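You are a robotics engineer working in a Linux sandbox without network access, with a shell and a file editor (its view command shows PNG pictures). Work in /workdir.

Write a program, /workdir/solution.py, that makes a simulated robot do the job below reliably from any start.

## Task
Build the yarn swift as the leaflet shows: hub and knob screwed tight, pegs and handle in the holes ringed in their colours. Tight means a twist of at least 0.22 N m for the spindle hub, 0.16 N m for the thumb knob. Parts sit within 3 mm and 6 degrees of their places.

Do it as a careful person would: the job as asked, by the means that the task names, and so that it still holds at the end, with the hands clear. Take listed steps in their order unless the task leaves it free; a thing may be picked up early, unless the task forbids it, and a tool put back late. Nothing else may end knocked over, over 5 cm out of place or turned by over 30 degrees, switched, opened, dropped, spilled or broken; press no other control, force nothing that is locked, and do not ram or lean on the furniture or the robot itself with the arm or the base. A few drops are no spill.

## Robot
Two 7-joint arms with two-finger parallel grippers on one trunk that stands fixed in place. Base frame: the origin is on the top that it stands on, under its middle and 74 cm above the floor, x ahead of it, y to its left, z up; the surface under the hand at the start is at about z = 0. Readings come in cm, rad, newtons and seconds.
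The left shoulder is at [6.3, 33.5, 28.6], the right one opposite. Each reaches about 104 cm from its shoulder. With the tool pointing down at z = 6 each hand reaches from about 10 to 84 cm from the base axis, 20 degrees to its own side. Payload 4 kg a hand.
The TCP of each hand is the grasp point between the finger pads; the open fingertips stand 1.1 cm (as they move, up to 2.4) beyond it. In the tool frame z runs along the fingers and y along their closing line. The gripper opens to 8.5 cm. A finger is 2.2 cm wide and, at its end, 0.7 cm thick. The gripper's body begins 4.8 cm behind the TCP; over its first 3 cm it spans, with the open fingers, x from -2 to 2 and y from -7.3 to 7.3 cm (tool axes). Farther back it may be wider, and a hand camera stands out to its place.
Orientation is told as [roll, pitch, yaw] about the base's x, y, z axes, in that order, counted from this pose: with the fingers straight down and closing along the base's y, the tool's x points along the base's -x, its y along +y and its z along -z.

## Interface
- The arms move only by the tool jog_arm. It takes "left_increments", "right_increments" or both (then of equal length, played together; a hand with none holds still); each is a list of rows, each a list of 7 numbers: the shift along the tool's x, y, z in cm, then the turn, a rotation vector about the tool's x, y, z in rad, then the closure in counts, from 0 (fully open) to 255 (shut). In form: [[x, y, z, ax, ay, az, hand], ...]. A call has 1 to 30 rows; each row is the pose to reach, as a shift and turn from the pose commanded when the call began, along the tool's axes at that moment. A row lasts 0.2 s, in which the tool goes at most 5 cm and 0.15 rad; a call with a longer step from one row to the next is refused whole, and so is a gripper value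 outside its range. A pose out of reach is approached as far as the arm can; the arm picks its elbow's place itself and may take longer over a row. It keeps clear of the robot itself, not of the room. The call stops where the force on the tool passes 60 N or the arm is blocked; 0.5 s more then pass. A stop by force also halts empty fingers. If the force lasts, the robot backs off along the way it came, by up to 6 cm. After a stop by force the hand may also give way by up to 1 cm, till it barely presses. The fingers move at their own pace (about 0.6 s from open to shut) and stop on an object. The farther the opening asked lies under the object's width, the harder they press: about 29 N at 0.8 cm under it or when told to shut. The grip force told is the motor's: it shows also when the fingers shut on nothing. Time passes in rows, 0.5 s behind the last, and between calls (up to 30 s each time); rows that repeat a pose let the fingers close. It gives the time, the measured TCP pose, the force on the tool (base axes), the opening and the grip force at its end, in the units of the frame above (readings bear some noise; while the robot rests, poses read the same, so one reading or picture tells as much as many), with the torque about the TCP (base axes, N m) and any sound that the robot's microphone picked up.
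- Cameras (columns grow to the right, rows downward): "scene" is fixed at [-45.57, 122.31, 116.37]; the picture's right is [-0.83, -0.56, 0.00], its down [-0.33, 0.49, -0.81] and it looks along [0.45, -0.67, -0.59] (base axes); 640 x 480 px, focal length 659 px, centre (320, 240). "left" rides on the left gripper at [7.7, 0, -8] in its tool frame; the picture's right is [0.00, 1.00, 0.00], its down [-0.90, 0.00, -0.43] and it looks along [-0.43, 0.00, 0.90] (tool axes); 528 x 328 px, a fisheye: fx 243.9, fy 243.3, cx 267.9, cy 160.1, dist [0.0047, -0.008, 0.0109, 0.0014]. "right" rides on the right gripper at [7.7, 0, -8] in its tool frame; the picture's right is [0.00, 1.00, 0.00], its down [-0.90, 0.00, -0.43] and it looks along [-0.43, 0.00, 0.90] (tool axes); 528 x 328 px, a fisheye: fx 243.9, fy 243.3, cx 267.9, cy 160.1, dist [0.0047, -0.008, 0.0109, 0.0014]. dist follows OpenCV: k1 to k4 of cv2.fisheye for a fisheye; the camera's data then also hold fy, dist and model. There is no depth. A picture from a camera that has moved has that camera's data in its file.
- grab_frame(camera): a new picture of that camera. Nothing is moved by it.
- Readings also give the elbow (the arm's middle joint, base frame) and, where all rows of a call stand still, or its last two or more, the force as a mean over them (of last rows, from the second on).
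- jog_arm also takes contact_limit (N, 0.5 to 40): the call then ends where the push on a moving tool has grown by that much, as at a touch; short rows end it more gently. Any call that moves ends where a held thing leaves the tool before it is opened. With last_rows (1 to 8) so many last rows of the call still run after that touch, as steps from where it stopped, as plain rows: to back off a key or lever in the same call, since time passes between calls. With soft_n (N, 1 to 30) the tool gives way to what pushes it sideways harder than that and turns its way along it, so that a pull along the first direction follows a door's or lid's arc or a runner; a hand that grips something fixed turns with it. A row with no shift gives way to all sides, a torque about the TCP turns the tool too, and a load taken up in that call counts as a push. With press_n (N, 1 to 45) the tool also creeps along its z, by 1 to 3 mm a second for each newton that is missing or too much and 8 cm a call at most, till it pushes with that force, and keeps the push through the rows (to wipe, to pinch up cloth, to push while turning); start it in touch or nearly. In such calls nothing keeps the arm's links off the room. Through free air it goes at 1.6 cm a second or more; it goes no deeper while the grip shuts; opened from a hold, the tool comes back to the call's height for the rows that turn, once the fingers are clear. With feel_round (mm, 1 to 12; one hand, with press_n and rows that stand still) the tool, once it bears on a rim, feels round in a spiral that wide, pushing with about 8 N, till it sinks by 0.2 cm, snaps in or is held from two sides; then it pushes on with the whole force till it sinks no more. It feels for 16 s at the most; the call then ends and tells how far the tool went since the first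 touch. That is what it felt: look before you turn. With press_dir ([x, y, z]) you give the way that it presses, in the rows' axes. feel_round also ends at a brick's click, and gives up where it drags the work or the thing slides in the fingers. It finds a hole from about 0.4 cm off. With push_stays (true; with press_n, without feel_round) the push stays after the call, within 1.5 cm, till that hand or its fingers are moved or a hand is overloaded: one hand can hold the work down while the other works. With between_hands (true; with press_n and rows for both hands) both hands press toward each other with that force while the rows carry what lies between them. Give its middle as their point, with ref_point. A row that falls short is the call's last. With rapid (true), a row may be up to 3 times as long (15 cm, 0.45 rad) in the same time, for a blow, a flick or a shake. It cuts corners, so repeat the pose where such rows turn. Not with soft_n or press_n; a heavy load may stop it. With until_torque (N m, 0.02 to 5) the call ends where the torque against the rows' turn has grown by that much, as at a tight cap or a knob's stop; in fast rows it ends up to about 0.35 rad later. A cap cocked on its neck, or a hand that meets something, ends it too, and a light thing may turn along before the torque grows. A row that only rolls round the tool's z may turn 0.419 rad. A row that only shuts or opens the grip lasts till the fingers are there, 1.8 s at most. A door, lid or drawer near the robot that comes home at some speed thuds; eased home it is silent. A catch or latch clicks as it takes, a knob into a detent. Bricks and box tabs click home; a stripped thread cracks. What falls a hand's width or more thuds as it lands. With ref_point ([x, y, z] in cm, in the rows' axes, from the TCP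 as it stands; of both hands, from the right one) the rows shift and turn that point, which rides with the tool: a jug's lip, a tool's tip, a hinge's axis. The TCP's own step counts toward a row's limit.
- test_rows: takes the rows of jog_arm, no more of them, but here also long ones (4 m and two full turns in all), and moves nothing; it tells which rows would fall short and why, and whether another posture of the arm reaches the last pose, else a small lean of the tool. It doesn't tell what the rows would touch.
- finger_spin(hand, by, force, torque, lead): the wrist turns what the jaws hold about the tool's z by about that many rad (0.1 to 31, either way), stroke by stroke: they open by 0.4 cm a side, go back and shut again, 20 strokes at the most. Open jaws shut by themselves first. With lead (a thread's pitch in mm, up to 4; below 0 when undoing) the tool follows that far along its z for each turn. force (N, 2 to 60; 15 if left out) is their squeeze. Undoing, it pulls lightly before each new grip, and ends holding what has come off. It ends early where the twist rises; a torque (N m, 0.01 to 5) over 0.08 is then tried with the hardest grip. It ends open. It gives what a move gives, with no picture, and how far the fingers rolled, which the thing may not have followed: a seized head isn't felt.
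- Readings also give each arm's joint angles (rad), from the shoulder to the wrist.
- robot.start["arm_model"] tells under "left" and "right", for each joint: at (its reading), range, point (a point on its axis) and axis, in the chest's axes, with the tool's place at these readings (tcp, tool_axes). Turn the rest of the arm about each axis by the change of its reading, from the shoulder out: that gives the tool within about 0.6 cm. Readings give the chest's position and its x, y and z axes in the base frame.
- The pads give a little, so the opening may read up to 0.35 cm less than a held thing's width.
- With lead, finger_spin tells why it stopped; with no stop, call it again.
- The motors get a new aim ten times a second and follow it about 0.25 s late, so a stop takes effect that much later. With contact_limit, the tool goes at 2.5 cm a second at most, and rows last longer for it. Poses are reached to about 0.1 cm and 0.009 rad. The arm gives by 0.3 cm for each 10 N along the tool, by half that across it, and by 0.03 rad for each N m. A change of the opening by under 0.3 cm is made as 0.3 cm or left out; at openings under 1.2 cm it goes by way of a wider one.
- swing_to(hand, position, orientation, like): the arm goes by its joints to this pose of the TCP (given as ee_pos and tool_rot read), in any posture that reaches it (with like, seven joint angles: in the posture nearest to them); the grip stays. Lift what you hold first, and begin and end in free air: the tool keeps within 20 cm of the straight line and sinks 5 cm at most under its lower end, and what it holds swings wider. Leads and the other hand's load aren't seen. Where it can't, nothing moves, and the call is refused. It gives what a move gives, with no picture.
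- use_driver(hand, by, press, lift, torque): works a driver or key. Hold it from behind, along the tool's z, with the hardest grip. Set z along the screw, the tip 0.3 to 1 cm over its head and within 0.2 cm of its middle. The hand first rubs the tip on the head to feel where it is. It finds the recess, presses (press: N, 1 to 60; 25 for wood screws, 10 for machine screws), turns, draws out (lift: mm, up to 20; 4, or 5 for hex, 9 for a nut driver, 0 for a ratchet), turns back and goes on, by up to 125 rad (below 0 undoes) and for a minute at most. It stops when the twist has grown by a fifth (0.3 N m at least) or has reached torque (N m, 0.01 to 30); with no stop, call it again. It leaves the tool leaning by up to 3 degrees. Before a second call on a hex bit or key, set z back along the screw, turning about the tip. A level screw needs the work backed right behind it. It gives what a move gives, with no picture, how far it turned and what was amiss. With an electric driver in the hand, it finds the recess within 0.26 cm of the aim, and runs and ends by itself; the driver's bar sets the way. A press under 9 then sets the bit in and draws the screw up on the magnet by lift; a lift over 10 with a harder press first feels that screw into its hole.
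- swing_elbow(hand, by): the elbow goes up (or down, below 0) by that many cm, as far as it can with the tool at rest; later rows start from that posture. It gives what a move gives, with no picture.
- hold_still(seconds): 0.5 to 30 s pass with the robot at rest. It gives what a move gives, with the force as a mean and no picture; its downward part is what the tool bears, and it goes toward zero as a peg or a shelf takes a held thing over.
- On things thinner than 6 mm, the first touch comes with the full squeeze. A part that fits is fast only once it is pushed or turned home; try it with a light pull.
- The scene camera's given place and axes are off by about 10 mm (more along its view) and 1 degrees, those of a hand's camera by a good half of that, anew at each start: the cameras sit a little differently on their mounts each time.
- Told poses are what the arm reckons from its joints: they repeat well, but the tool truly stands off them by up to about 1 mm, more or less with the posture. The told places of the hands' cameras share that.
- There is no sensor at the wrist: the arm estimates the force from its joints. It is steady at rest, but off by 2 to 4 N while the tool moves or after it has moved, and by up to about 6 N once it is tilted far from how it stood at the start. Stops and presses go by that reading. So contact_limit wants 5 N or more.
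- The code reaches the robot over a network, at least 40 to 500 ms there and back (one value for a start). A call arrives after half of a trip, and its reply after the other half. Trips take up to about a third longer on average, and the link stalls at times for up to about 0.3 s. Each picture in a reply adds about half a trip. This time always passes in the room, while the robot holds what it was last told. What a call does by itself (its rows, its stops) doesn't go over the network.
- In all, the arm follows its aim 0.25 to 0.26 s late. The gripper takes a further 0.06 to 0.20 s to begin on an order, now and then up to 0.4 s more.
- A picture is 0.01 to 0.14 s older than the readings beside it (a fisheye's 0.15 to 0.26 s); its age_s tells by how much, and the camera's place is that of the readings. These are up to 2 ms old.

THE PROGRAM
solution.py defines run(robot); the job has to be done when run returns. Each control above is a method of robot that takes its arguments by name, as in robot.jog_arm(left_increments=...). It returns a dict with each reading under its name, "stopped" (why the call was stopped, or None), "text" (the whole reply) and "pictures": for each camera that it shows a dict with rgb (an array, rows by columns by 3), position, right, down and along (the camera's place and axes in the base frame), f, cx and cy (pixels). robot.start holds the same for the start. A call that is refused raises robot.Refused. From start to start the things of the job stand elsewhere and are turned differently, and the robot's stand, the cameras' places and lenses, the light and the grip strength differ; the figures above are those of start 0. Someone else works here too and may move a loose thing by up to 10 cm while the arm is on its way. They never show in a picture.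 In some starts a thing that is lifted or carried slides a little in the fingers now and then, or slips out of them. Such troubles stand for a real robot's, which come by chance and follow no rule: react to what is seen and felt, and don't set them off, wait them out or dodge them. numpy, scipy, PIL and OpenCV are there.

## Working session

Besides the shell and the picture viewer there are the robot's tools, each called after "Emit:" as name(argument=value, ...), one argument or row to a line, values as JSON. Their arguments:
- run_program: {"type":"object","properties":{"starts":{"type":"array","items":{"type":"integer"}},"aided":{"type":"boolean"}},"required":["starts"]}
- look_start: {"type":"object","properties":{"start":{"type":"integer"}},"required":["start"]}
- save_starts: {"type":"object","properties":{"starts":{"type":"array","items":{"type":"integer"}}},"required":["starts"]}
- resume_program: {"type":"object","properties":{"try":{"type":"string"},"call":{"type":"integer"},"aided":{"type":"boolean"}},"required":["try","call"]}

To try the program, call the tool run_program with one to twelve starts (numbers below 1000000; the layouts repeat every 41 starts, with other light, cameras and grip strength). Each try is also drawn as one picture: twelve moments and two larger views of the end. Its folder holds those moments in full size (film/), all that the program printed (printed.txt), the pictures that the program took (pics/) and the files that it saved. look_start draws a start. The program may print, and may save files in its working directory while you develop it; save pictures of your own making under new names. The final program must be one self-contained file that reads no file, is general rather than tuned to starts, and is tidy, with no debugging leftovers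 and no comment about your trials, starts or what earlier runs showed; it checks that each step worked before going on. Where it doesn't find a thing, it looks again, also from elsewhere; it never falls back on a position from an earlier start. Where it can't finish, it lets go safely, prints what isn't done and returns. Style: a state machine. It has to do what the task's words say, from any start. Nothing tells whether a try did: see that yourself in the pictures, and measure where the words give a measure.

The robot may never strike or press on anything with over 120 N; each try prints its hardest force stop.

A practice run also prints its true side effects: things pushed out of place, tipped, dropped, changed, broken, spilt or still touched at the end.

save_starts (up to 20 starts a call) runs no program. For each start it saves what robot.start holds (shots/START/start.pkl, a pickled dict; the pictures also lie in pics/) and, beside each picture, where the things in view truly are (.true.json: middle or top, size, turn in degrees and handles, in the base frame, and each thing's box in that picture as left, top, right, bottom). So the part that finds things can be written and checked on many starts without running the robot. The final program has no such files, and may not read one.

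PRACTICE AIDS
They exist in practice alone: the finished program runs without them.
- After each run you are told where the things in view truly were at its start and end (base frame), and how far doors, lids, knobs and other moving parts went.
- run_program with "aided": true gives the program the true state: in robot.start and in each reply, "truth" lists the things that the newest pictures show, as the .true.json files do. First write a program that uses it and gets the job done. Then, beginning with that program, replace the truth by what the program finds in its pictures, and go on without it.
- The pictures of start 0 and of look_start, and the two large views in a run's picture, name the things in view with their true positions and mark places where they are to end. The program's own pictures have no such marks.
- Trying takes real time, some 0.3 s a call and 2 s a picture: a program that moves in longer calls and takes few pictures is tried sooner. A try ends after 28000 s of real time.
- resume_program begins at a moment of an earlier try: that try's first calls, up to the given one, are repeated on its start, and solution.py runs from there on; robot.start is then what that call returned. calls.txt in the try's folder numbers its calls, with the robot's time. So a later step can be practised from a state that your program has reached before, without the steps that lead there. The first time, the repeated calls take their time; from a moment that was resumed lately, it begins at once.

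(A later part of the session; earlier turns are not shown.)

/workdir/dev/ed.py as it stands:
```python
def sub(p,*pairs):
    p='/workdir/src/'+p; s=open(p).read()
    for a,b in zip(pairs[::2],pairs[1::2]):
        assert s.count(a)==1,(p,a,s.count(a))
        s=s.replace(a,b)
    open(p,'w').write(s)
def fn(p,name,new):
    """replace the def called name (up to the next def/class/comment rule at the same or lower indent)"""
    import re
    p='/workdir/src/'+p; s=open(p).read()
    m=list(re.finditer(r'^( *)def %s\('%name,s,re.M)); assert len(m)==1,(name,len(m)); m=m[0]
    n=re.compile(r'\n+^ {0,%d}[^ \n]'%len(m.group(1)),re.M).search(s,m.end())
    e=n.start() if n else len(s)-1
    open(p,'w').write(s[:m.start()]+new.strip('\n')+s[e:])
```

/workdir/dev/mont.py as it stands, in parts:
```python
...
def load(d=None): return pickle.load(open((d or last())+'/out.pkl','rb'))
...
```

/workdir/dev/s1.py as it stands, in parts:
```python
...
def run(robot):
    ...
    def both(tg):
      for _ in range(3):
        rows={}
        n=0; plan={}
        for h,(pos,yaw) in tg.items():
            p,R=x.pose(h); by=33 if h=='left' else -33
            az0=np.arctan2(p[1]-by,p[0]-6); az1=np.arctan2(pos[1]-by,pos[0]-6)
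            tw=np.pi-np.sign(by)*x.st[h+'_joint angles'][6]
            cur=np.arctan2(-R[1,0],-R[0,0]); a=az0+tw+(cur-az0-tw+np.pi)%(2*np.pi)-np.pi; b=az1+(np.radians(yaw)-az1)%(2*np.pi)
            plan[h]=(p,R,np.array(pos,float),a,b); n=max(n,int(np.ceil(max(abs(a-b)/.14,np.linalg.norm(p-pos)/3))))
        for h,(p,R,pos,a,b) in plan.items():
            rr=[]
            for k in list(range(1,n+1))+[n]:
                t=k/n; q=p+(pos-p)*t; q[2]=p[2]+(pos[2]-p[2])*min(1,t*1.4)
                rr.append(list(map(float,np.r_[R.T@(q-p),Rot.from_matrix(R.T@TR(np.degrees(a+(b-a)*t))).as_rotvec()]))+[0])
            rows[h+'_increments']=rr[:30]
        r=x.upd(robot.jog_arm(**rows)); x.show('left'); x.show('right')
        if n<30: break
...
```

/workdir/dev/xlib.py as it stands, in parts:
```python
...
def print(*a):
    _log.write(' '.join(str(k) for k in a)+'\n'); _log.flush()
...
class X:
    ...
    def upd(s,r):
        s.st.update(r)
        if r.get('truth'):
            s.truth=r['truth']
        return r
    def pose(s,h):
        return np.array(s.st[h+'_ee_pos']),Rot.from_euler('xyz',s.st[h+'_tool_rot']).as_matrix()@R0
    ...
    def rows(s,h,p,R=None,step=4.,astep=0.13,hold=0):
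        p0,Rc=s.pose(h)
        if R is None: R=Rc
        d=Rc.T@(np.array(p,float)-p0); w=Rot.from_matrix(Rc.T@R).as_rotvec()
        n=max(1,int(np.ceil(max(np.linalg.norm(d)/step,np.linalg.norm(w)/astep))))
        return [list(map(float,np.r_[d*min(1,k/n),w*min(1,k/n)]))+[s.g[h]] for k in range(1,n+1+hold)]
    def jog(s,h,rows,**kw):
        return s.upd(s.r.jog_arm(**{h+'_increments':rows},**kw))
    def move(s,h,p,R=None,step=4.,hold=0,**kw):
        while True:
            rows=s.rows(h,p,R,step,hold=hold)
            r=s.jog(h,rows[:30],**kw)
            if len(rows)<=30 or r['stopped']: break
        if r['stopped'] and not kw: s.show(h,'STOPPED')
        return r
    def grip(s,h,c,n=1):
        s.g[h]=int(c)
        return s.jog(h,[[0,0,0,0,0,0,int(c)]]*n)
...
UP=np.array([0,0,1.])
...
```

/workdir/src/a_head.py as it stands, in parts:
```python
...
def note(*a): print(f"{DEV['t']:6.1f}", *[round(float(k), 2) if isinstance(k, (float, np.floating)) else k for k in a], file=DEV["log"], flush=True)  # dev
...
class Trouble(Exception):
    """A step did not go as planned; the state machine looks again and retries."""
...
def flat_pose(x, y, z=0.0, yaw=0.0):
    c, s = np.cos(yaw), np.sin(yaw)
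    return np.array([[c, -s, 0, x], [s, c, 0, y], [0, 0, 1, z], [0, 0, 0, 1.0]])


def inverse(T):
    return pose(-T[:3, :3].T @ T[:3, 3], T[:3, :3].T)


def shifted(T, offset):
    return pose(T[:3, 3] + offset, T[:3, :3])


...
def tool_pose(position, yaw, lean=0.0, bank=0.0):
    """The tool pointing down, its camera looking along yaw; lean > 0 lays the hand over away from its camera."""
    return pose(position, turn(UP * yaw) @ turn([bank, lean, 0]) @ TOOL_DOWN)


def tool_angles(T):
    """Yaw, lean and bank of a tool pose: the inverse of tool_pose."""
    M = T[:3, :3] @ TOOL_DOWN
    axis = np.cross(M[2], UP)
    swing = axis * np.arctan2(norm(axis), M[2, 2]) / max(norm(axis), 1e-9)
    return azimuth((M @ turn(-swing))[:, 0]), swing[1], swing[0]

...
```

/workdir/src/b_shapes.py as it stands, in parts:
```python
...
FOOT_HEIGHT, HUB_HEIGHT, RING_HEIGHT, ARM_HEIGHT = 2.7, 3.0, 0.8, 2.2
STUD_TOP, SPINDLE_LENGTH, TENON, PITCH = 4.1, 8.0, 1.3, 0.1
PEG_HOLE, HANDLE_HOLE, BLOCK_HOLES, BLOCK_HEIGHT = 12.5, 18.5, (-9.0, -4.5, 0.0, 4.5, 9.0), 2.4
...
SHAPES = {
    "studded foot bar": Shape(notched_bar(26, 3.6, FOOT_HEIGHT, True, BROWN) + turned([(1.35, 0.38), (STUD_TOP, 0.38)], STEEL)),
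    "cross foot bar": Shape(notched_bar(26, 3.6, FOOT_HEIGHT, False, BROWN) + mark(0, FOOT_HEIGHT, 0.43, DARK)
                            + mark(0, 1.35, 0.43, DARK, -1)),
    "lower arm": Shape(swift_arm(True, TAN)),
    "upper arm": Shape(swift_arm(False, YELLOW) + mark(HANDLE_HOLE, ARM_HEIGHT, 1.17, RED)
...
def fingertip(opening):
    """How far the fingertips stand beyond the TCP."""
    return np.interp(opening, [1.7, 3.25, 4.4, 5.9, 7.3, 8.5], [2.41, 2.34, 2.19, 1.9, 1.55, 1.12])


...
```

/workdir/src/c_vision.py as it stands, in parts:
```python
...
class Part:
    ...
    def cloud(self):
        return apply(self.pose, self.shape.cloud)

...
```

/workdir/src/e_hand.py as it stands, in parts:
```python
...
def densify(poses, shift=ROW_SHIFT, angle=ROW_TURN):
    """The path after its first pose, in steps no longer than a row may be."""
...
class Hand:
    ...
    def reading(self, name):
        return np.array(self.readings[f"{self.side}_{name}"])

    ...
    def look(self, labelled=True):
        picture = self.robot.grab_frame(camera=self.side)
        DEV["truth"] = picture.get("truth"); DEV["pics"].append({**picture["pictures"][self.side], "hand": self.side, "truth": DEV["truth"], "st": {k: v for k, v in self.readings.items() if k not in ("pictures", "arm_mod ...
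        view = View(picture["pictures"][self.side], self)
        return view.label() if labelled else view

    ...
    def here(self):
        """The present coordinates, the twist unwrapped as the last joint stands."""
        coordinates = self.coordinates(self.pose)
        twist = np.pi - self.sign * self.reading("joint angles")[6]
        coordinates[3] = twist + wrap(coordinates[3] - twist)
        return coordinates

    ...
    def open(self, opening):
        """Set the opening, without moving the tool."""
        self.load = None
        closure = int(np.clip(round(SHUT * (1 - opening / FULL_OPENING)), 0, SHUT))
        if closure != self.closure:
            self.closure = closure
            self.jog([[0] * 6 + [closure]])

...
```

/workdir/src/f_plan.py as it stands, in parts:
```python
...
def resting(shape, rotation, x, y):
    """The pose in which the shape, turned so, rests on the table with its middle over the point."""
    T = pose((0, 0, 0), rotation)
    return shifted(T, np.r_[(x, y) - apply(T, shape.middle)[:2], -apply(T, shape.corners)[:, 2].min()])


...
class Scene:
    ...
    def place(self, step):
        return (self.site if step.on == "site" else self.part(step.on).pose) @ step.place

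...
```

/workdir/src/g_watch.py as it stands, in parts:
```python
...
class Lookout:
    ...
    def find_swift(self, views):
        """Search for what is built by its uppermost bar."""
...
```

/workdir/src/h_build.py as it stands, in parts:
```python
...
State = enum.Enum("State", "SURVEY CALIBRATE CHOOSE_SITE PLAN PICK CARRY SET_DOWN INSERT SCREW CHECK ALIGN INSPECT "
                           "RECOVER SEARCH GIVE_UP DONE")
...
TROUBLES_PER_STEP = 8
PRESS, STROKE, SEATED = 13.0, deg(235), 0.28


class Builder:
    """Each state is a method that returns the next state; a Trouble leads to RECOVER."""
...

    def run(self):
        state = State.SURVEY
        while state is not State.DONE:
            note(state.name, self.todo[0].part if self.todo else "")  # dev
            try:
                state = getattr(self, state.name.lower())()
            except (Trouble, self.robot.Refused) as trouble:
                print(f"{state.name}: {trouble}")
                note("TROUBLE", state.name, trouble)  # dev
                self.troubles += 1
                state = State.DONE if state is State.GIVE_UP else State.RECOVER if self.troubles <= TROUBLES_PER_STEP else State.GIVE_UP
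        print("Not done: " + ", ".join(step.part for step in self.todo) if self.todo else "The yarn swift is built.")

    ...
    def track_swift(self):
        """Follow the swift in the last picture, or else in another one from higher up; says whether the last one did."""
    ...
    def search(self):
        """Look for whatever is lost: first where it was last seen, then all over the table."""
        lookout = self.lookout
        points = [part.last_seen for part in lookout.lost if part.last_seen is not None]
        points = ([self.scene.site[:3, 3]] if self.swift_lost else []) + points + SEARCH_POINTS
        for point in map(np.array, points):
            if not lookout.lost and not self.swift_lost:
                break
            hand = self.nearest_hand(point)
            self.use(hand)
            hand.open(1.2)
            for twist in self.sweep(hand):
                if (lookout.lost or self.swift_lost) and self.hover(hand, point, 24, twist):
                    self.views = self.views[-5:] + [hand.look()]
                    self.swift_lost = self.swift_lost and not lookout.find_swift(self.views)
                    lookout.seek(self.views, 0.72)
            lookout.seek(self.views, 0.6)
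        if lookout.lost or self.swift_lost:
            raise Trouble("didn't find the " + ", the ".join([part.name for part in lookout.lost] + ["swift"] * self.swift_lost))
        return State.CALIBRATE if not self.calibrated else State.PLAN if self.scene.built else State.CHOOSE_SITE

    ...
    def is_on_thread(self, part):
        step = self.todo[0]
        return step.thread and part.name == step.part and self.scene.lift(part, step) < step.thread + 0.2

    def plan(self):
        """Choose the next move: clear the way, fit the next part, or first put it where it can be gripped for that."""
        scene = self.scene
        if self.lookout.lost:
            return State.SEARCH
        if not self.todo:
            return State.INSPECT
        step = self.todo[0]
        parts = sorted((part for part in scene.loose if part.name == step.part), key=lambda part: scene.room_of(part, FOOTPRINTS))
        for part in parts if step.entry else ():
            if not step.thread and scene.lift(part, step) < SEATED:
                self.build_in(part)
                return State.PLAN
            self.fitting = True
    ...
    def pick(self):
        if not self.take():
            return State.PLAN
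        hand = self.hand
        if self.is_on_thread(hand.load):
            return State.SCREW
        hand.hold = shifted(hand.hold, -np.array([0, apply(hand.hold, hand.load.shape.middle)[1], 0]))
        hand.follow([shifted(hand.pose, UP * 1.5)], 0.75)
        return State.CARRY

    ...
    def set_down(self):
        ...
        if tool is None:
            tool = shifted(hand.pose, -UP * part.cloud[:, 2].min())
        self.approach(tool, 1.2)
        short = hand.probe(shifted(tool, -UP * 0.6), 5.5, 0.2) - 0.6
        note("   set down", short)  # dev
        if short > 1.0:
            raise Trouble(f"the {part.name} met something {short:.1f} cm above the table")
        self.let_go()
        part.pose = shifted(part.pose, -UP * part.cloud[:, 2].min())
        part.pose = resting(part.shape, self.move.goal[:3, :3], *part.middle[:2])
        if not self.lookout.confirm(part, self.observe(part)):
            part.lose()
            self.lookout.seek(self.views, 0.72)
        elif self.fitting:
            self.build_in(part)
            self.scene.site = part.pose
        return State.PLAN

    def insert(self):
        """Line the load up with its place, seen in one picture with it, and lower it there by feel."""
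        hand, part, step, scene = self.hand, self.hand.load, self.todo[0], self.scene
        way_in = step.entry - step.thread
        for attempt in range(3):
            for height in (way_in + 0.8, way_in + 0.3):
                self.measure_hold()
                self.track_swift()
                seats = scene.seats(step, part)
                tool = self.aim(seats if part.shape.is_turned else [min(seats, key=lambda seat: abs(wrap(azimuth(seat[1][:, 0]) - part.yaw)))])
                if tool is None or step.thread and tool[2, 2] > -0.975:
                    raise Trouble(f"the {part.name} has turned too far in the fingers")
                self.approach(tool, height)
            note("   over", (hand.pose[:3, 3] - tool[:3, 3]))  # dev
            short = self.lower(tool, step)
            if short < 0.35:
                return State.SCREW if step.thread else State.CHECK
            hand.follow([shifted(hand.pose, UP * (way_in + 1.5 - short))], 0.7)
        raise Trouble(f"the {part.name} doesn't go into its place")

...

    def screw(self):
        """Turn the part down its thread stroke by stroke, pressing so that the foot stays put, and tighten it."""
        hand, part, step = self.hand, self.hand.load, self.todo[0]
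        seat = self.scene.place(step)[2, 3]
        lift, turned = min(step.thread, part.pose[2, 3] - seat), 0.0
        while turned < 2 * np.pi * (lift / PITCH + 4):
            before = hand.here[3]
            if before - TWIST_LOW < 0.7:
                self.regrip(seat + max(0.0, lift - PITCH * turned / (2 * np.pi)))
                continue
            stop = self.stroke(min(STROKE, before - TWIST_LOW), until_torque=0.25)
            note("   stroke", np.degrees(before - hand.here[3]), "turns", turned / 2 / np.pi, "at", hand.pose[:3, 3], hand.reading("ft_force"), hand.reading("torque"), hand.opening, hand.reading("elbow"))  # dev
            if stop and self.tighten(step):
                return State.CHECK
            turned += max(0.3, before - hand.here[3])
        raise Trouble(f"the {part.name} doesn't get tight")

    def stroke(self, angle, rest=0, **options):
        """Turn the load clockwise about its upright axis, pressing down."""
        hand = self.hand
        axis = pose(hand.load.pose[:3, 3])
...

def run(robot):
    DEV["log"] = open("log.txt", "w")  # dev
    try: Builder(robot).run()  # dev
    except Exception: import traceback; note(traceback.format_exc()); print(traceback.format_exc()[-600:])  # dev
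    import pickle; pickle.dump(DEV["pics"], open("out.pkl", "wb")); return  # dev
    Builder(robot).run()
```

```bash
cd /workdir; rm -rf runs/025_start0/pics; python3 - <<'EOF'
s=open('dev/xlib.py').read()
s=s.replace("""        s.st.update(r)
""","""        s.st.update(r); s.n=getattr(s,'n',0)+1; s.t0=getattr(s,'t0',time.time())
        if s.n>250 or time.time()-s.t0>500: raise RuntimeError('watchdog')
""").replace("        while True:\n            rows=s.rows(h,p,R,step,hold=hold)","        for _ in range(3):\n            rows=s.rows(h,p,R,step,hold=hold)")
open('dev/xlib.py','w').write(s)
EOF
cat > src/z_dev.py <<'EOF'


import pickle, time, traceback, sys, glob, types
class Watchdog(BaseException): pass
class Guard:
    def __init__(s, robot): s.robot, s.start, s.Refused, s.t0, s.n = robot, robot.start, robot.Refused, time.time(), 0
    def __getattr__(s, name):
        def call(**kw):
            s.n += 1
            if s.n > 1500 or time.time() - s.t0 > LIMIT_REAL or DEV["t"] > LIMIT_SIM or DEV.get("troubles", 0) > LIMIT_TROUBLES:
                raise Watchdog(f"calls {s.n} real {time.time() - s.t0:.0f} sim {DEV['t']} troubles {DEV.get('troubles')}")
            reply = getattr(s.robot, name)(**kw)
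            DEV["calls"] = s.n
            return reply
        return call
class Saver(pickle.Pickler):
    def persistent_id(s, o):
        if isinstance(o, Guard): return ("robot",)
        if isinstance(o, Shape): return next((("shape", k) for k, v in SHAPES.items() if v is o), None)
        if isinstance(o, type) and globals().get(o.__name__) is o and o.__module__ == __name__: return ("class", o.__name__)
        if isinstance(o, View): return ("view",)
        if isinstance(o, Step): return ("step", next(k for k, v in enumerate(STEPS) if v is o))
class Loader(pickle.Unpickler):
    def persistent_load(s, k):
        return s.robot if k[0] == "robot" else SHAPES[k[1]] if k[0] == "shape" else globals()[k[1]] if k[0] == "class" else STEPS[k[1]] if k[0] == "step" else None
_plan = Builder.plan
def plan(self):
    try:
        for k in ("pictures", "truth"): self.hands[0].readings.pop(k, None)
        Saver(open(f"state_{DEV['t']:07.1f}.pkl", "wb")).dump(self); note("   saved, call", DEV.get("calls"), "real", time.time() - self.robot.t0)
    except Exception as e: note("save failed", repr(e))
    return _plan(self)
Builder.plan = plan
def run(robot):
    DEV["log"] = open("log.txt", "w"); robot = Guard(robot)
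    try:
        if robot.start["time_s"] > 5:
            DEV["t"] = robot.start["time_s"]
            name = min(glob.glob(f"/workdir/runs/{RESUME}/state_*.pkl"), key=lambda n: abs(float(n[-11:-4]) - DEV["t"])); note(name)
            loader = Loader(open(name, "rb")); loader.robot = robot; builder = loader.load(); builder.views = []; DEV["scene"] = builder.scene
            builder.hands[0].readings.update(robot.start); builder.run(State.PLAN)
        else:
            Builder(robot).run()
    except (Exception, Watchdog): note(traceback.format_exc()); print(traceback.format_exc()[-500:])
    note("END real", time.time() - robot.t0)
    pickle.dump(DEV["pics"], open("out.pkl", "wb"))
EOF
cat > dev/build.sh <<'EOF'
#!/bin/bash
# build.sh final | build.sh [real_limit sim_limit troubles resume_run]
cd /workdir; if [ "$1" = final ]; then cat src/[a-h]_*.py | grep -v '# dev$' > solution.py; else cat src/[a-h]_*.py src/z_dev.py > solution.py
echo "LIMIT_REAL, LIMIT_SIM, LIMIT_TROUBLES, RESUME = ${1:-2400}, ${2:-1800}, ${3:-4}, '${4}'" >> solution.py; fi
python3 -m pyflakes solution.py 2>/dev/null | head; python3 -m py_compile solution.py; wc -l solution.py
EOF
cd dev; python3 - <<'EOF'
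from ed import *
sub('h_build.py',
'''def run(robot):
    DEV["log"] = open("log.txt", "w")  # dev
    try: Builder(robot).run()  # dev
    except Exception: import traceback; note(traceback.format_exc()); print(traceback.format_exc()[-600:])  # dev
    import pickle; pickle.dump(DEV["pics"], open("out.pkl", "wb")); return  # dev
    Builder(robot).run()''','''def run(robot):
    Builder(robot).run()''',
'''    def run(self):
        state = State.SURVEY
''','''    def run(self, state=State.SURVEY):
''',
'''                note("TROUBLE", state.name, trouble)  # dev
''','''                note("TROUBLE", state.name, trouble); DEV["troubles"] = DEV.get("troubles", 0) + 1  # dev
                self.swift_lost |= state in AT_THE_SWIFT
''',
'''PRESS, STROKE, SEATED = 13.0, deg(235), 0.28
''','''AT_THE_SWIFT = (State.INSERT, State.SCREW, State.CHECK, State.ALIGN)
STROKE, SEATED = deg(235), 0.28
PALM = 4.87  # how far the palm lies behind the TCP
PALM_PRESS, PAD_PRESS = 0.75, 0.35  # how far the hand is sent on past a touch; the arm answers with about 23 N a cm
''',
'''                    self.swift_lost = self.swift_lost and not lookout.find_swift(self.views)
''','''                    self.swift_lost = self.swift_lost and not (lookout.track_swift(self.views[-1:]) or lookout.find_swift(self.views))
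''',
'''        if self.lookout.lost:
            return State.SEARCH
        if not self.todo:''','''        if self.lookout.lost or self.swift_lost:
            return State.SEARCH
        if not self.todo:''',
'''        if self.is_on_thread(hand.load):
            return State.SCREW
''','''        if self.is_on_thread(hand.load):
            self.regrip(hand.load.pose[2, 3])
            return State.SCREW
''',
'''            if short < 0.35:
                return State.SCREW if step.thread else State.CHECK
''','''            if short < 0.35 and step.thread:
                hand.jog(hand.rows([shifted(hand.pose, -UP * 0.2)]))
                return State.SCREW
            if short < 0.35:
                return State.CHECK
''',
'''        if self.lookout.lost:
            note("   something is gone")  # dev
''','',
'''        part.pose = shifted(part.pose, -UP * part.cloud[:, 2].min())
        part.pose = resting(''','''        part.pose = resting(''')
fn('h_build.py','screw','''
    def screw(self):
        """Turn the part down its thread stroke by stroke, pressing so that the foot stays put, and tighten it."""
        hand, part, step = self.hand, self.hand.load, self.todo[0]
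        seat = self.scene.place(step)[2, 3]
        lift, turned = min(step.thread, part.pose[2, 3] - seat), 0.0
        while turned < lift / PITCH + 3:
            before = hand.here[3]
            stopped = self.stroke(np.clip(before - TWIST_LOW, 0.1, STROKE), ROW_TURN, 0.9 * step.tight)
            turned += max(0.5, before - hand.here[3]) / (2 * np.pi)
            level = seat + max(0.0, lift - PITCH * turned)
            note("   stroke", np.degrees(before - hand.here[3]), "turns", turned, "at", hand.pose[:3, 3], hand.reading("ft_force"), hand.reading("torque"), hand.opening, hand.reading("elbow")); self.peek()  # dev
            self.regrip(level, deg(150) if stopped else TWIST_HIGH)
            if stopped and self.tighten(step, level):
                return State.CHECK
        raise Trouble(f"the {part.name} doesn't get tight")

    def peek(self):  # dev
        if DEV["truth"] and (self.todo[0].part == "thumb knob" or abs(self.hand.here[3] - TWIST_LOW) > 0.7): self.hand.look(False); note("      ", [(t["name"][:5], t["yaw"], t["centre"][2]) for t in DEV["truth"] if t["name"] in ("spindle hub", "thumb knob", "studded foot bar", "lower arm")])  # dev
''')
fn('h_build.py','stroke','''
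    def stroke(self, angle, pace, twist=None):
        """Turn the load clockwise, following its thread; says whether the twist against it grew by that much."""
        hand = self.hand
        axis, count = pose(hand.load.pose[:3, 3]), int(angle / pace) + 1
        poses = [axis @ flat_pose(0, 0, -PITCH * a / (2 * np.pi), -a) @ inverse(axis) @ hand.pose for a in np.linspace(0, angle, count + 1)[1:]]
        stop = hand.jog(hand.rows(poses), **({"until_torque": twist} if twist else {}))
        if stop and "torque" not in stop:
            raise Trouble(f"the hand can't turn on ({stop})")
        return stop is not None
''')
fn('h_build.py','regrip','''
    def regrip(self, level, twist=TWIST_HIGH):
        """Let go of the part whose underside is at that level, roll back to about that twist, grip it again and press on it.

        The hand rolls by eighths of a turn, to meet the knob's flats. The hub is pressed with the palm on its spindle,
        which leaves all of the pads' friction for the twist.
        """
        hand, part = self.hand, self.hand.load
        width, low, _ = GRIPS[part.name]
        yaw = tool_angles(hand.pose)[0]
        back = deg(45) * max(0, int((twist - hand.here[3]) / deg(45)))
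        part.pose = flat_pose(*part.pose[:2, 3], level, part.yaw)
        by_palm = part.name == "spindle hub"
        grasp = tool_pose(part.pose[:3, 3] + UP * (SPINDLE_LENGTH - PALM if by_palm else low + fingertip(width)), yaw)
        hand.open(width + 1.3)
        above, count = shifted(grasp, UP * (0.8 + PALM_PRESS * by_palm)), int(back / 0.2) + 1
        hand.jog(hand.rows([above @ flat_pose(0, 0, 0, -back * k / count) for k in (0, *range(1, count + 1), count)]))
        grasp = grasp @ flat_pose(0, 0, 0, -back)
        hand.jog(hand.rows([shifted(grasp, UP * lift) for lift in ((0.3, 0.0, -PALM_PRESS / 2, -PALM_PRESS) if by_palm else (0.3, 0.0))]))
        hand.grip(part, width)
        if not by_palm:
            hand.jog(hand.rows([shifted(hand.pose, -UP * PAD_PRESS)]))
''')
fn('h_build.py','tighten','''
    def tighten(self, step, level):
        """Turn on slowly to higher and higher twists; says whether the part stood up to one well over what is asked.

        The round hub slips in the fingers before it can come to harm, so it is also turned on till it does.
        """
        for twist in step.tight * np.array([1.0, 1.3, 1.6]):
            before = self.hand.here[3]  # dev
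            held = self.stroke(0.4, 0.05, twist)
            note("   tighten", twist, held, np.degrees(before - self.hand.here[3]), self.hand.pose[:3, 3], self.hand.reading("ft_force"), self.hand.reading("torque"), self.hand.opening); self.peek()  # dev
            if not held:
                return False
            self.regrip(level, deg(150))
            if step.part == "spindle hub" and twist == step.tight:
                self.stroke(0.7, 0.05)
                self.regrip(level, deg(150))
        return True
''')
sub('b_shapes.py','= 4.1, 8.0, 1.3, 0.1','= 4.1, 8.0, 1.3, 0.125')
EOF
cd ..; grep -n "PRESS\b" src/*.py | head; dev/build.sh; cat src/c_vision.py
```

```text
src/h_build.py:14:PALM_PRESS, PAD_PRESS = 0.75, 0.35  # how far the hand is sent on past a touch; the arm answers with about 23 N a cm
src/h_build.py:433:        above, count = shifted(grasp, UP * (0.8 + PALM_PRESS * by_palm)), int(back / 0.2) + 1
src/h_build.py:436:        hand.jog(hand.rows([shifted(grasp, UP * lift) for lift in ((0.3, 0.0, -PALM_PRESS / 2, -PALM_PRESS) if by_palm else (0.3, 0.0))]))
src/h_build.py:439:            hand.jog(hand.rows([shifted(hand.pose, -UP * PAD_PRESS)]))
2150 solution.py

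# ---------------------------------------------------------------- pictures

# Each colour's tint (log red/green, log blue/green) runs from a washed-out to a full one, and its log brightness
# lies in a range; all are counted from the table top's.
PALETTE = {
    BLUE: ((-0.02, 0.02), (0.01, -0.01), (-1.1, 0.4)),
    GREY: ((0.085, -0.07), (0.14, -0.14), (-0.7, 1.0)),
    DARK: ((0.06, -0.03), (0.16, -0.12), (-9.0, -0.95)),
    MINT: ((0.02, -0.17), (0.04, -0.24), (-0.2, 1.0)),
    BROWN: ((0.24, -0.14), (0.43, -0.37), (-9.0, -0.35)),
    TAN: ((0.25, -0.31), (0.35, -0.49), (-1.1, 0.4)),
    YELLOW: ((0.215, -0.53), (0.28, -0.9), (-1.5, 0.4)),
    GREEN: ((-0.2, -0.32), (-0.6, -0.68), (-9.0, -0.3)),
    TEAL: ((-0.35, -0.05), (-1.0, -0.02), (-9.0, -0.3)),
    RED: ((0.6, -0.03), (1.3, -0.15), (-9.0, -0.3)),
}

# LOOKS_LIKE[colour, label]: how well that label in a picture suits a surface of that colour.
LOOKS_LIKE = np.eye(NOTHING + 1)
LOOKS_LIKE[STEEL, [GREY, DARK]] = 1.0
LOOKS_LIKE[BROWN, DARK] = 0.8


def sample(image, pixels, interpolation=cv2.INTER_LINEAR, outside=0):
    """The image's values at a two-dimensional array of pixels."""
    return cv2.remap(image, pixels.astype(np.float32), None, interpolation, borderValue=outside)


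class View:
    """One picture of a hand camera, with each pixel labelled by its colour."""

    def __init__(self, picture, hand):
        self.hand = hand
        self.told_camera = camera_pose(picture)
        self.tool = self.told_camera @ inverse(hand.told_mount)
        self.focal = np.array([picture["f"], picture["fy"]])
        self.centre = np.array([picture["cx"], picture["cy"]])
        self.distortion = np.r_[np.array(picture["dist"])[::-1], 1.0]
        self.rgb = np.asarray(picture["rgb"], np.float32)
        self.fingers = (finger_solids(hand.opening), self.tool)
        red, green, blue = np.log(cv2.GaussianBlur(self.rgb, (0, 0), 0.8) + 5).transpose(2, 0, 1)
        self.tints = np.dstack([red - green, blue - green, (red + green + blue) / 3])
        rows, columns = np.indices(red.shape)
        self.in_lens = np.hypot(columns - self.centre[0], rows - self.centre[1]) < 258
        self.contrast = cv2.GaussianBlur(np.abs(self.tints[..., 2] - cv2.GaussianBlur(self.tints[..., 2], (0, 0), 2.0)), (0, 0), 1.0)
        self.labels, self.near_green = None, None

    @property
    def camera(self):
        return self.told_camera @ self.hand.correction

    @property
    def eye(self):
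        return self.camera[:3, 3]

    def project(self, points, camera=None):
        local = apply(inverse(self.camera if camera is None else camera), points)
        radius = np.maximum(np.hypot(local[..., 0], local[..., 1]), 1e-9)
        angle = np.arctan2(radius, local[..., 2])
        scale = angle * np.polyval(self.distortion, np.minimum(angle, 1.3) ** 2) / radius
        return local[..., :2] * scale[..., None] * self.focal + self.centre

    def table_tints(self):
        """The tints seen in front of the robot, where most of the picture is table top."""
        x, y = np.meshgrid(np.arange(10, 46, 0.5), np.arange(-25, 25, 0.5))
        pixels = self.project(np.dstack([x, y, 0 * x]))
        seen = sample(self.unhidden([self.fingers]).astype(np.uint8), pixels, cv2.INTER_NEAREST) > 0
        return sample(self.tints, pixels)[seen]

    def label(self):
        """Label the pixels, taking the table top as the measure of colour cast and of brightness."""
        self.tints[..., :2] -= self.hand.table_tint
        clear = self.unhidden([self.fingers])
        brightness = self.tints[..., 2]
        table = (clear & (norm(self.tints[..., :2]) < 0.05)).astype(np.float32)
        usual = np.percentile(brightness[table > 0 if table.sum() > 500 else clear], 60)
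        table *= np.abs(brightness - usual) < 0.5
        total, weight = (cv2.blur(cv2.blur(a, (91, 91)), (91, 91)) for a in (table * brightness, table))
        brightness -= (total + 0.05 * usual) / (weight + 0.05)
        distances = []
        for pale, full, levels in PALETTE.values():
            (da, db), a, b = np.subtract(full, pale).tolist(), self.tints[..., 0] - pale[0], self.tints[..., 1] - pale[1]
            share = np.clip((a * da + b * db) / (da * da + db * db), 0, 1)
            distances.append((a - share * da) ** 2 + (b - share * db) ** 2 + (0.2 * (brightness - np.clip(brightness, *levels))) ** 2)
        self.labels = np.where(clear, np.array(list(PALETTE))[np.argmin(distances, 0)], HIDDEN).astype(np.uint8)
        self.near_green = cv2.dilate((self.labels == GREEN).astype(np.uint8), np.ones((7, 7), np.uint8))
        return self

    def unhidden(self, bodies):
        """The pixels that none of the bodies covers."""
        covered = np.zeros(self.in_lens.shape, np.uint8)
        for solids, T in bodies:
            eye = apply(inverse(T), self.eye)
            for solid in solids:
                pixels = self.project(apply(T, solid.outline(eye, 0.01)[0]))
                if len(pixels) > 2 and not solid.is_mark:
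                    around = pixels - pixels.mean(0)
                    cv2.fillPoly(covered, [pixels[np.argsort(np.arctan2(*around.T))].round().astype(np.int32)], 1)
        return self.in_lens & (cv2.dilate(covered, np.ones((3, 3), np.uint8)) == 0)

    def labels_at(self, pixels):
        return sample(self.labels, pixels, cv2.INTER_NEAREST, HIDDEN)

    def meets(self, points, bodies):
        """Colour and solid of what the sight lines through the points meet first."""
        rays = points - self.eye
        return cast(self.eye, rays / norm(rays)[:, None], bodies + [self.fingers])


def camera_pose(picture):
    axes = np.array([picture["right"], picture["down"], picture["along"]], float).T
    return pose(picture["position"], Rotation.from_matrix(axes).as_matrix())


def table_tint(views):
    """The tint of the table top in one camera's pictures: the densest cluster among the bluer tints."""
    tints = np.vstack([view.table_tints() for view in views])[:, :2]
    blueness = tints[:, 1] - tints[:, 0]
    tint = np.median(tints[blueness >= np.median(blueness)], 0)
    for _ in range(5):
        tint = tints[norm(tints - tint) < 0.05].mean(0)
    return tint


# ---------------------------------------------------------------- fitting shapes to pictures

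class Outline:
    """The visible outline of one part in one view, and where the picture shows it."""

    def __init__(self, view, part, others, reach):
        self.view, self.part = view, part
        self.points = np.zeros((0, 3))
        self.normals = self.found = self.facing = self.sought = np.zeros((0, 2))
        points, outward, colours = self.visible(others)
        if not len(points):
            return
        pixels = view.project(points)
        normals = view.project(points + 0.01 * outward) - pixels
        scale = norm(normals) / 0.01
        normals /= norm(normals)[:, None]
        offset, valid, in_sight = self.search(pixels, normals, colours, np.maximum(reach * scale, 2.5))
        self.points = apply(inverse(part.pose), points[valid])
        self.facing, self.sought = outward[valid, :2], outward[in_sight | valid, :2]
        self.normals, self.found = normals[valid], (pixels + offset[:, None] * normals)[valid]

    def visible(self, others):
        """Outline points that nothing covers and that have another colour beyond them."""
        view, part = self.view, self.part
        eye = apply(inverse(part.pose), view.eye)
        pieces = [(solid, *solid.outline(eye, 0.008 if solid.radius < 2 else 0.016)) for solid in part.shape.solids
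                  if solid.radius / norm(solid.centre - eye) > 0.016]
        if not pieces:
            return (), (), ()
        points = apply(part.pose, np.vstack([p for _, p, _ in pieces]))
        outward = np.vstack([o for _, _, o in pieces]) @ part.pose[:3, :3].T
        colours, solids = (np.concatenate([np.full(len(p), f(solid)) for solid, p, _ in pieces]) for f in (lambda s: s.colour, id))
        keep = view.labels_at(view.project(points)[None])[0] != HIDDEN if len(points) else np.zeros(0, bool)
        points, outward, colours, solids = points[keep], outward[keep], colours[keep], solids[keep]
        pixel = outward * norm(points - view.eye)[:, None] / view.focal[0]
        probes = np.vstack([points + k * pixel for k in (-2, -0.3, 0.7, 2.5)])
        distance, seen, met = (a.reshape(4, -1) for a in view.meets(probes, [part.body] + [other.body for other in others]))
        keep = ((met[1] == solids) & (seen[0] == colours) & (seen[2] != colours) & (seen[3] == seen[2]) & (seen[2] != HIDDEN)
                & (distance[2] > distance[1] - 0.3))
        is_spot = np.isin(solids, [id(solid) for solid, _, _ in pieces if solid.is_mark and solid.colour != part.shape.colour])
        return points[keep], outward[keep], np.where(is_spot, DARK, colours)[keep]

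    def search(self, pixels, normals, colours, reach):
        """Along each normal: the offset at which the colour ends, first by the labels, then to a part of a pixel."""
        view = self.view
        span = np.ceil(min(reach.max(), 40)) + 3
        steps = np.arange(-span, span + 1)
        line = pixels[:, None] + steps[:, None] * normals[:, None]
        labels = view.labels_at(line)
        inside = np.where((colours == DARK)[:, None], -sample(view.tints, line)[..., 2] / 0.4, LOOKS_LIKE[colours[:, None], labels])
        step = sum(inside[:, 2 - k:-3 - k] - inside[:, 3 + k:inside.shape[1] - 2 + k] for k in range(3)) / 3
        middle = steps[2:-3] + 0.5
        step = np.minimum(step, 1.5) * (np.abs(middle) <= reach[:, None]) * (labels[:, 5:] != HIDDEN) * (labels[:, :-5] != HIDDEN)
        best = (step * (1 - 0.3 * np.abs(middle) / reach[:, None])).argmax(1)
        valid = step[np.arange(len(best)), best] > 0.5
        in_sight = (labels[:, int(span) - 3:int(span) + 4] != HIDDEN).all(1)
        offset = middle[best]
        fine = np.arange(-3.5, 3.6, 0.5)
        along = np.c_[-normals[:, 1], normals[:, 0]]
        for _ in range(2):
            line = pixels[:, None] + (offset[:, None] + fine)[..., None] * normals[:, None]
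            profile = sum(sample(view.rgb, line + k * along[:, None]) for k in (-1, 0, 1))
            inner, outer = profile[:, :3].mean(1), profile[:, -3:].mean(1)
            contrast = outer - inner
            hue = outer - inner * (np.sum(outer * inner, 1) / (np.sum(inner * inner, 1) + 1))[:, None]
            contrast = np.where((norm(hue) > 0.25 * norm(contrast))[:, None], hue, contrast)
            slope = np.maximum(np.diff(np.sum(profile * contrast[:, None], 2), axis=1), 0) ** 2 + 1e-9
            slope *= np.exp(-(fine[1:] - 0.25) ** 2 / 12)
            offset = offset + np.sum(slope * (fine[1:] - 0.25), 1) / slope.sum(1)
        return offset, valid, in_sight

    def errors(self, part_pose, camera):
        """The distances, in pixels, between the projected outline and the one in the picture."""
        return np.sum((self.view.project(apply(part_pose, self.points), camera) - self.found) * self.normals, 1)

    def matched(self):
        """Which way the outline faces, seen from above, at each point that the picture bears out."""
        tolerance = np.maximum(1.5, 0.09 * self.view.focal[0] / norm(apply(self.part.pose, self.points) - self.view.eye))
        return self.facing[np.abs(self.errors(self.part.pose, self.view.camera)) < tolerance]


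def motion(values):
    return pose(values[:3], turn(values[3:]))


def adjust(outlines_at, groups, reaches):
    """Least squares on outlines, searched within each of the reaches in turn.

    A group is (things, frame, spread): parts that move as one about the frame, or one hand whose camera is corrected;
    spread is how far each of the six shifts and turns is expected to go, 0 for not at all. Returns the last outlines.
    """
    spread = np.array([s for _, _, s in groups], float)
    free = np.argwhere(spread > 0)
    total = np.zeros_like(spread)
    for reach in reaches:
        outlines = outlines_at(reach)
        used = [outline for outline in outlines if len(outline.points)]
        for softness in (2.0, 1.0, 0.5) if used else ():
            errors = [outline.errors(outline.part.pose, outline.view.camera) for outline in used]
            slopes = np.zeros((len(free), sum(map(len, errors))))
            for row, (g, k) in zip(slopes, free):
                things, frame, _ = groups[g]
                nudge, start = motion(np.eye(6)[k] * 1e-4), 0
                for outline, error in zip(used, errors):
                    if outline.part in things:
                        moved = outline.errors(frame @ nudge @ inverse(frame) @ outline.part.pose, outline.view.camera)
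                    else:
                        moved = outline.errors(outline.part.pose, outline.view.camera @ nudge) if outline.view.hand in things else error
                    row[start:start + len(error)] = (moved - error) / 1e-4
                    start += len(error)
            errors = np.concatenate(errors)
            weights = 0.3 / (1 + (errors / (softness * max(1.0, np.median(np.abs(errors)) * 2))) ** 2)
            stiffness = spread[spread > 0] ** -2.0
            step = np.zeros_like(spread)
            step[spread > 0] = -np.linalg.solve(slopes * weights @ slopes.T + np.diag(stiffness),
                                                slopes * weights @ errors + stiffness * total[spread > 0])
            total += step
            for (things, frame, _), values in zip(groups, step):
                for thing in things:
                    if frame is None:
                        thing.correction = thing.correction @ motion(values)
                    else:
                        thing.pose = frame @ motion(values) @ inverse(frame) @ thing.pose
    return outlines


class Part:
    """One thing on the table; pose is None while its place isn't known."""

    def __init__(self, name, T=None):
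        self.name, self.shape, self.pose = name, SHAPES[name], T
        self.last_seen = None  # where to look first while it is lost
        self.step = None  # the step that built it in
        self.hole = None  # where it stands in the peg block

    def lose(self):
        self.last_seen, self.pose, self.hole = self.middle, None, None

    @property
    def body(self):
        return self.shape.solids, self.pose

    @property
    def middle(self):
        return apply(self.pose, self.shape.middle)

    @property
    def cloud(self):
        return apply(self.pose, self.shape.cloud)

    @property
    def yaw(self):
        return azimuth(self.pose[:, 0])

    @property
    def upright(self):
        return self.pose[2, 2] > 0.95
```

```bash
cd /workdir/dev; python3 - <<'EOF'
from ed import *
sub('h_build.py','''        hand.jog(hand.rows([above @ flat_pose(0, 0, 0, -back * k / count) for k in (0, *range(1, count + 1), count)]))
''','''        rolls = [above @ flat_pose(0, 0, 0, -back * k / count) for k in range(1, count + 1)]
        hand.jog(hand.rows(densify([hand.pose, above]) + rolls))
''')
EOF
cd ..; dev/build.sh 2100 1700 4
```

```text
2151 solution.py
```

Emit:
run_program(
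  starts=[0,3,12,28],
  aided=true,
)

```text
start 0: the program ran to its end; ended at 1190 s after 570 calls; force stops 0; side effects: none; picture: runs/026_start0/film.png
truly, at the start (base frame, cm): studded foot bar middle [25.3, -2.8, 2.1], turned -14.0 degrees; cross foot bar middle [31.9, 12.0, 1.4], turned -162.0 degrees; bearing ring middle [50.9, 36.4, 0.4], turned 87.0 degrees; bearing ring middle [17.7, 36.9, 0.4], turned 12.0 degrees; lower arm middle [35.7, 29.6, 1.1], turned 179.0 degrees; upper arm middle [28.6, -20.1, 1.1], turned -16.0 degrees; skein peg middle [28.7, -31.2, 5.8], turned 2.0 degrees; skein peg middle [33.2, -31.1, 5.8], turned 2.0 degrees; skein peg middle [37.7, -30.9, 5.8], turned 2.0 degrees; skein peg middle [42.2, -30.8, 5.8], turned 2.0 degrees; winding handle middle [17.9, -33.0, 2.7], turned 123.0 degrees; spindle hub middle [40.5, 43.2, 1.8], turned 40.0 degrees; thumb knob middle [24.0, -41.6, 1.2], turned 84.0 degrees; yarn swift leaflet middle [65.6, 1.3, 13.3], turned -87.0 degrees; peg block middle [33.2, -31.1, 1.2], turned -88.0 degrees
truly, at the end (base frame, cm): studded foot bar middle [33.7, -2.6, 2.1], turned -1.0 degrees; cross foot bar middle [33.7, -2.5, 1.4], turned -91.0 degrees; bearing ring middle [50.9, 36.4, 0.4], turned 87.0 degrees; bearing ring middle [33.7, -2.6, 6.1], turned -33.0 degrees; lower arm middle [30.1, 18.1, 1.1], turned -165.0 degrees; upper arm middle [28.6, -20.1, 1.1], turned -16.0 degrees; skein peg middle [28.7, -31.2, 5.8], turned 2.0 degrees; skein peg middle [33.2, -31.1, 5.8], turned 2.0 degrees; skein peg middle [37.7, -30.9, 5.8], turned 2.0 degrees; skein peg middle [42.2, -30.8, 5.8], turned 2.0 degrees; winding handle middle [17.9, -33.0, 2.7], turned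 123.0 degrees; spindle hub middle [33.7, -2.6, 6.7], turned 97.0 degrees; thumb knob middle [24.0, -41.6, 1.2], turned 84.0 degrees; felt needle pad middle [28.5, 86.0, 0.8], turned 0.0 degrees
CARRY: the lower arm slipped out of the fingers
INSERT: the swift isn't where it stood
SEARCH: didn't find the swift
SEARCH: didn't find the swift
SEARCH: didn't find the swift
:
       ~~~~~~~~^^^^^^^^^^^^^^^^^^^^^^^^^^^^^^^^^^^^^^^^^^^^^^
  File "solution.py", line 864, in jog
    return jog({self: rows}, **options)
  File "solution.py", line 907, in jog
    reply = first.robot.jog_arm(**{f"{hand.side}_increments": rows[hand] for hand in rows}, **options)
  File "solution.py", line 2115, in call
    raise Watchdog(f"calls {s.n} real {time.time() - s.t0:.0f} sim {DEV['t']} troubles {DEV.get('troubles')}")
<run_path>.Watchdog: calls 571 real 1572 sim 1188.8 troubles 5

start 3: the program ran to its end; ended at 897 s after 549 calls; force stops 0; side effects: none; picture: runs/026_start3/film.png
truly, at the start (base frame, cm): studded foot bar middle [32.8, -0.3, 2.1], turned -84.0 degrees; cross foot bar middle [45.5, 0.8, 1.4], turned 113.0 degrees; bearing ring middle [13.3, 38.7, 0.4], turned -152.0 degrees; bearing ring middle [20.7, 5.5, 0.4], turned 118.0 degrees; lower arm middle [25.0, 19.7, 1.1], turned 176.0 degrees; upper arm middle [44.5, -22.7, 1.1], turned -3.0 degrees; skein peg middle [30.0, -33.0, 5.8], turned 0.0 degrees; skein peg middle [34.5, -33.0, 5.8], turned 0.0 degrees; skein peg middle [39.0, -33.0, 5.8], turned 0.0 degrees; skein peg middle [43.5, -33.0, 5.8], turned 0.0 degrees; winding handle middle [42.8, -15.0, 2.7], turned 73.0 degrees; spindle hub middle [24.7, 32.0, 1.8], turned -92.0 degrees; thumb knob middle [34.4, -42.1, 1.2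], turned -72.0 degrees; yarn swift leaflet middle [65.4, 3.9, 13.3], turned -92.0 degrees; peg block middle [34.5, -33.0, 1.2], turned -90.0 degrees
truly, at the end (base frame, cm): studded foot bar middle [27.7, -3.1, 2.1], turned -174.0 degrees; cross foot bar middle [27.7, -3.1, 1.4], turned 95.0 degrees; bearing ring middle [13.3, 38.7, 0.4], turned -152.0 degrees; bearing ring middle [27.7, -3.1, 6.1], turned 126.0 degrees; lower arm middle [30.2, 18.1, 1.1], turned -180.0 degrees; upper arm middle [44.5, -22.7, 1.1], turned -3.0 degrees; skein peg middle [30.0, -33.0, 5.8], turned 0.0 degrees; skein peg middle [34.5, -33.0, 5.8], turned 0.0 degrees; skein peg middle [39.0, -33.0, 5.8], turned 0.0 degrees; skein peg middle [43.5, -33.0, 5.8], turned 0.0 degrees; winding handle middle [42.8, -15.0, 2.7], turned 73.0 degrees; spindle hub middle [27.7, -3.1, 6.7], turned 107.0 degrees; thumb knob middle [34.4, -42.1, 1.2], turned -72.0 degrees; felt needle pad middle [28.5, 86.0, 0.8], turned 0.0 degrees
INSERT: the swift isn't where it stood
SEARCH: didn't find the swift
SEARCH: didn't find the swift
SEARCH: didn't find the swift
SEARCH: didn't find the swift
S:
       ~~~~~~~~^^^^^^^^^^^^^^^^^^^^^^^^^^^^^^^^^^^^^^^^^^^^^^
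  File "solution.py", line 864, in jog
    return jog({self: rows}, **options)
  File "solution.py", line 907, in jog
    reply = first.robot.jog_arm(**{f"{hand.side}_increments": rows[hand] for hand in rows}, **options)
  File "solution.py", line 2115, in call
    raise Watchdog(f"calls {s.n} real {time.time() - s.t0:.0f} sim {DEV['t']} troubles {DEV.get('troubles')}")
<run_path>.Watchdog: calls 550 real 1309 sim 897.3 troubles 5

start 12: the program ran to its end; ended at 1464 s after 684 calls; force stops 0; side effects: none; picture: runs/026_start12/film.png
truly, at the start (base frame, cm): studded foot bar middle [30.7, 4.8, 2.1], turned 165.0 degrees; cross foot bar middle [39.2, 20.5, 1.4], turned -8.0 degrees; bearing ring middle [45.4, 29.9, 0.4], turned -88.0 degrees; bearing ring middle [30.6, 31.9, 0.4], turned 162.0 degrees; lower arm middle [32.3, 38.9, 1.1], turned 1.0 degrees; upper arm middle [29.5, -11.9, 1.1], turned -168.0 degrees; skein peg middle [29.3, -25.3, 5.8], turned -20.0 degrees; skein peg middle [33.5, -26.8, 5.8], turned -20.0 degrees; skein peg middle [37.7, -28.3, 5.8], turned -20.0 degrees; skein peg middle [42.0, -29.8, 5.8], turned -20.0 degrees; winding handle middle [48.8, -29.5, 2.7], turned -127.0 degrees; spindle hub middle [21.8, 49.2, 1.8], turned -6.0 degrees; thumb knob middle [16.0, -27.5, 1.2], turned -68.0 degrees; peg block middle [33.5, -26.8, 1.2], turned -110.0 degrees; yarn swift leaflet middle [64.8, 5.8, 13.3], turned -93.0 degrees
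truly, at the end (base frame, cm): studded foot bar middle [26.4, 7.8, 2.1], turned 4.0 degrees; cross foot bar middle [26.4, 7.8, 1.4], turned 94.0 degrees; bearing ring middle [45.4, 29.9, 0.4], turned -88.0 degrees; lower arm middle [26.4, 7.8, 7.6], turned 4.0 degrees; upper arm middle [29.5, -11.9, 1.1], turned -168.0 degrees; skein peg middle [29.3, -25.3, 5.8], turned -20.0 degrees; skein peg middle [33.5, -26.8, 5.8], turned -20.0 degrees; skein peg middle [37.7, -28.3, 5.8], turned -20.0 degrees; skein peg middle [42.0, -29.8, 5.8], turned -20.0 degrees; winding handle middle [48.8, -29.5, 2.7], turned -127.0 degrees; thumb knob middle [16.0, -27.5, 1.2], turned -68.0 degrees
CHECK: the swift isn't where it stood
SEARCH: didn't find the swift
SEARCH: didn't find the swift
SEARCH: didn't find the swift
SEARCH: didn't find the swift
:
       ~~~~~~~~^^^^^^^^^^^^^^^^^^^^^^^^^^^^^^^^^^^^^^^^^^^^^^
  File "solution.py", line 864, in jog
    return jog({self: rows}, **options)
  File "solution.py", line 907, in jog
    reply = first.robot.jog_arm(**{f"{hand.side}_increments": rows[hand] for hand in rows}, **options)
  File "solution.py", line 2115, in call
    raise Watchdog(f"calls {s.n} real {time.time() - s.t0:.0f} sim {DEV['t']} troubles {DEV.get('troubles')}")
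<run_path>.Watchdog: calls 685 real 1922 sim 1463.1 troubles 5

start 28: the program ran to its end; ended at 326 s after 157 calls; force stops 0; side effects: swift foot is still touched; picture: runs/026_start28/film.png
truly, at the start (base frame, cm): studded foot bar middle [36.7, 19.6, 2.1], turned -140.0 degrees; cross foot bar middle [29.4, 56.3, 1.4], turned 42.0 degrees; bearing ring middle [54.3, 50.5, 0.4], turned 96.0 degrees; bearing ring middle [47.9, 44.6, 0.4], turned 41.0 degrees; lower arm middle [32.5, 38.8, 1.1], turned -1.0 degrees; upper arm middle [28.9, -12.2, 1.1], turned -2.0 degrees; skein peg middle [26.1, -21.2, 5.8], turned -4.0 degrees; skein peg middle [30.6, -21.6, 5.8], turned -4.0 degrees; skein peg middle [35.1, -21.9, 5.8], turned -4.0 degrees; skein peg middle [39.6, -22.2, 5.8], turned -4.0 degrees; winding handle middle [33.3, -27.3, 2.7], turned 61.0 degrees; spindle hub middle [15.7, 12.7, 1.8], turned 14.0 degrees; thumb knob middle [35.0, -1.8, 1.2], turned 142.0 degrees; yarn swift leaflet middle [59.8, 13.4, 13.3], turned -88.0 degrees; peg block middle [30.6, -21.6, 1.2], turned -94.0 degrees
truly, at the end (base frame, cm): studded foot bar middle [29.3, 13.3, 2.1], turned -120.0 degrees; cross foot bar middle [27.6, 13.9, 6.5], turned -29.0 degrees; bearing ring middle [54.3, 50.5, 0.4], turned 96.0 degrees; lower arm middle [32.5, 38.8, 1.1], turned -1.0 degrees; upper arm middle [28.9, -12.2, 1.1], turned -2.0 degrees; skein peg middle [26.1, -21.2, 5.8], turned -4.0 degrees; skein peg middle [30.6, -21.6, 5.8], turned -4.0 degrees; skein peg middle [35.1, -21.9, 5.8], turned -4.0 degrees; skein peg middle [39.6, -22.2, 5.8], turned -4.0 degrees; winding handle middle [33.3, -27.3, 2.7], turned 61.0 degrees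; spindle hub middle [15.7, 12.7, 1.8], turned 14.0 degrees; thumb knob middle [35.0, -1.8, 1.2], turned 142.0 degrees; yarn swift leaflet middle [59.8, 13.4, 13.3], turned -88.0 degrees; peg block middle [30.6, -21.6, 1.2], turned -94.0 degrees
PICK: the studded foot bar isn't where it was
CARRY: the cross foot bar slipped out of the fingers
CARRY: the cross foot bar slipped out of the fingers
CARRY: the cross foot bar slipped out of the fingers
INSERT: the cross foot bar isn't seen between the fingers
WS:
       ~~~~~~~~^^^^^^^^^^^^^^^^^^^^^^^^^^^^^^^^^^^^^^^^^^^^^^
  File "solution.py", line 864, in jog
    return jog({self: rows}, **options)
  File "solution.py", line 907, in jog
    reply = first.robot.jog_arm(**{f"{hand.side}_increments": rows[hand] for hand in rows}, **options)
  File "solution.py", line 2115, in call
    raise Watchdog(f"calls {s.n} real {time.time() - s.t0:.0f} sim {DEV['t']} troubles {DEV.get('troubles')}")
<run_path>.Watchdog: calls 158 real 493 sim 325.9 troubles 5
```

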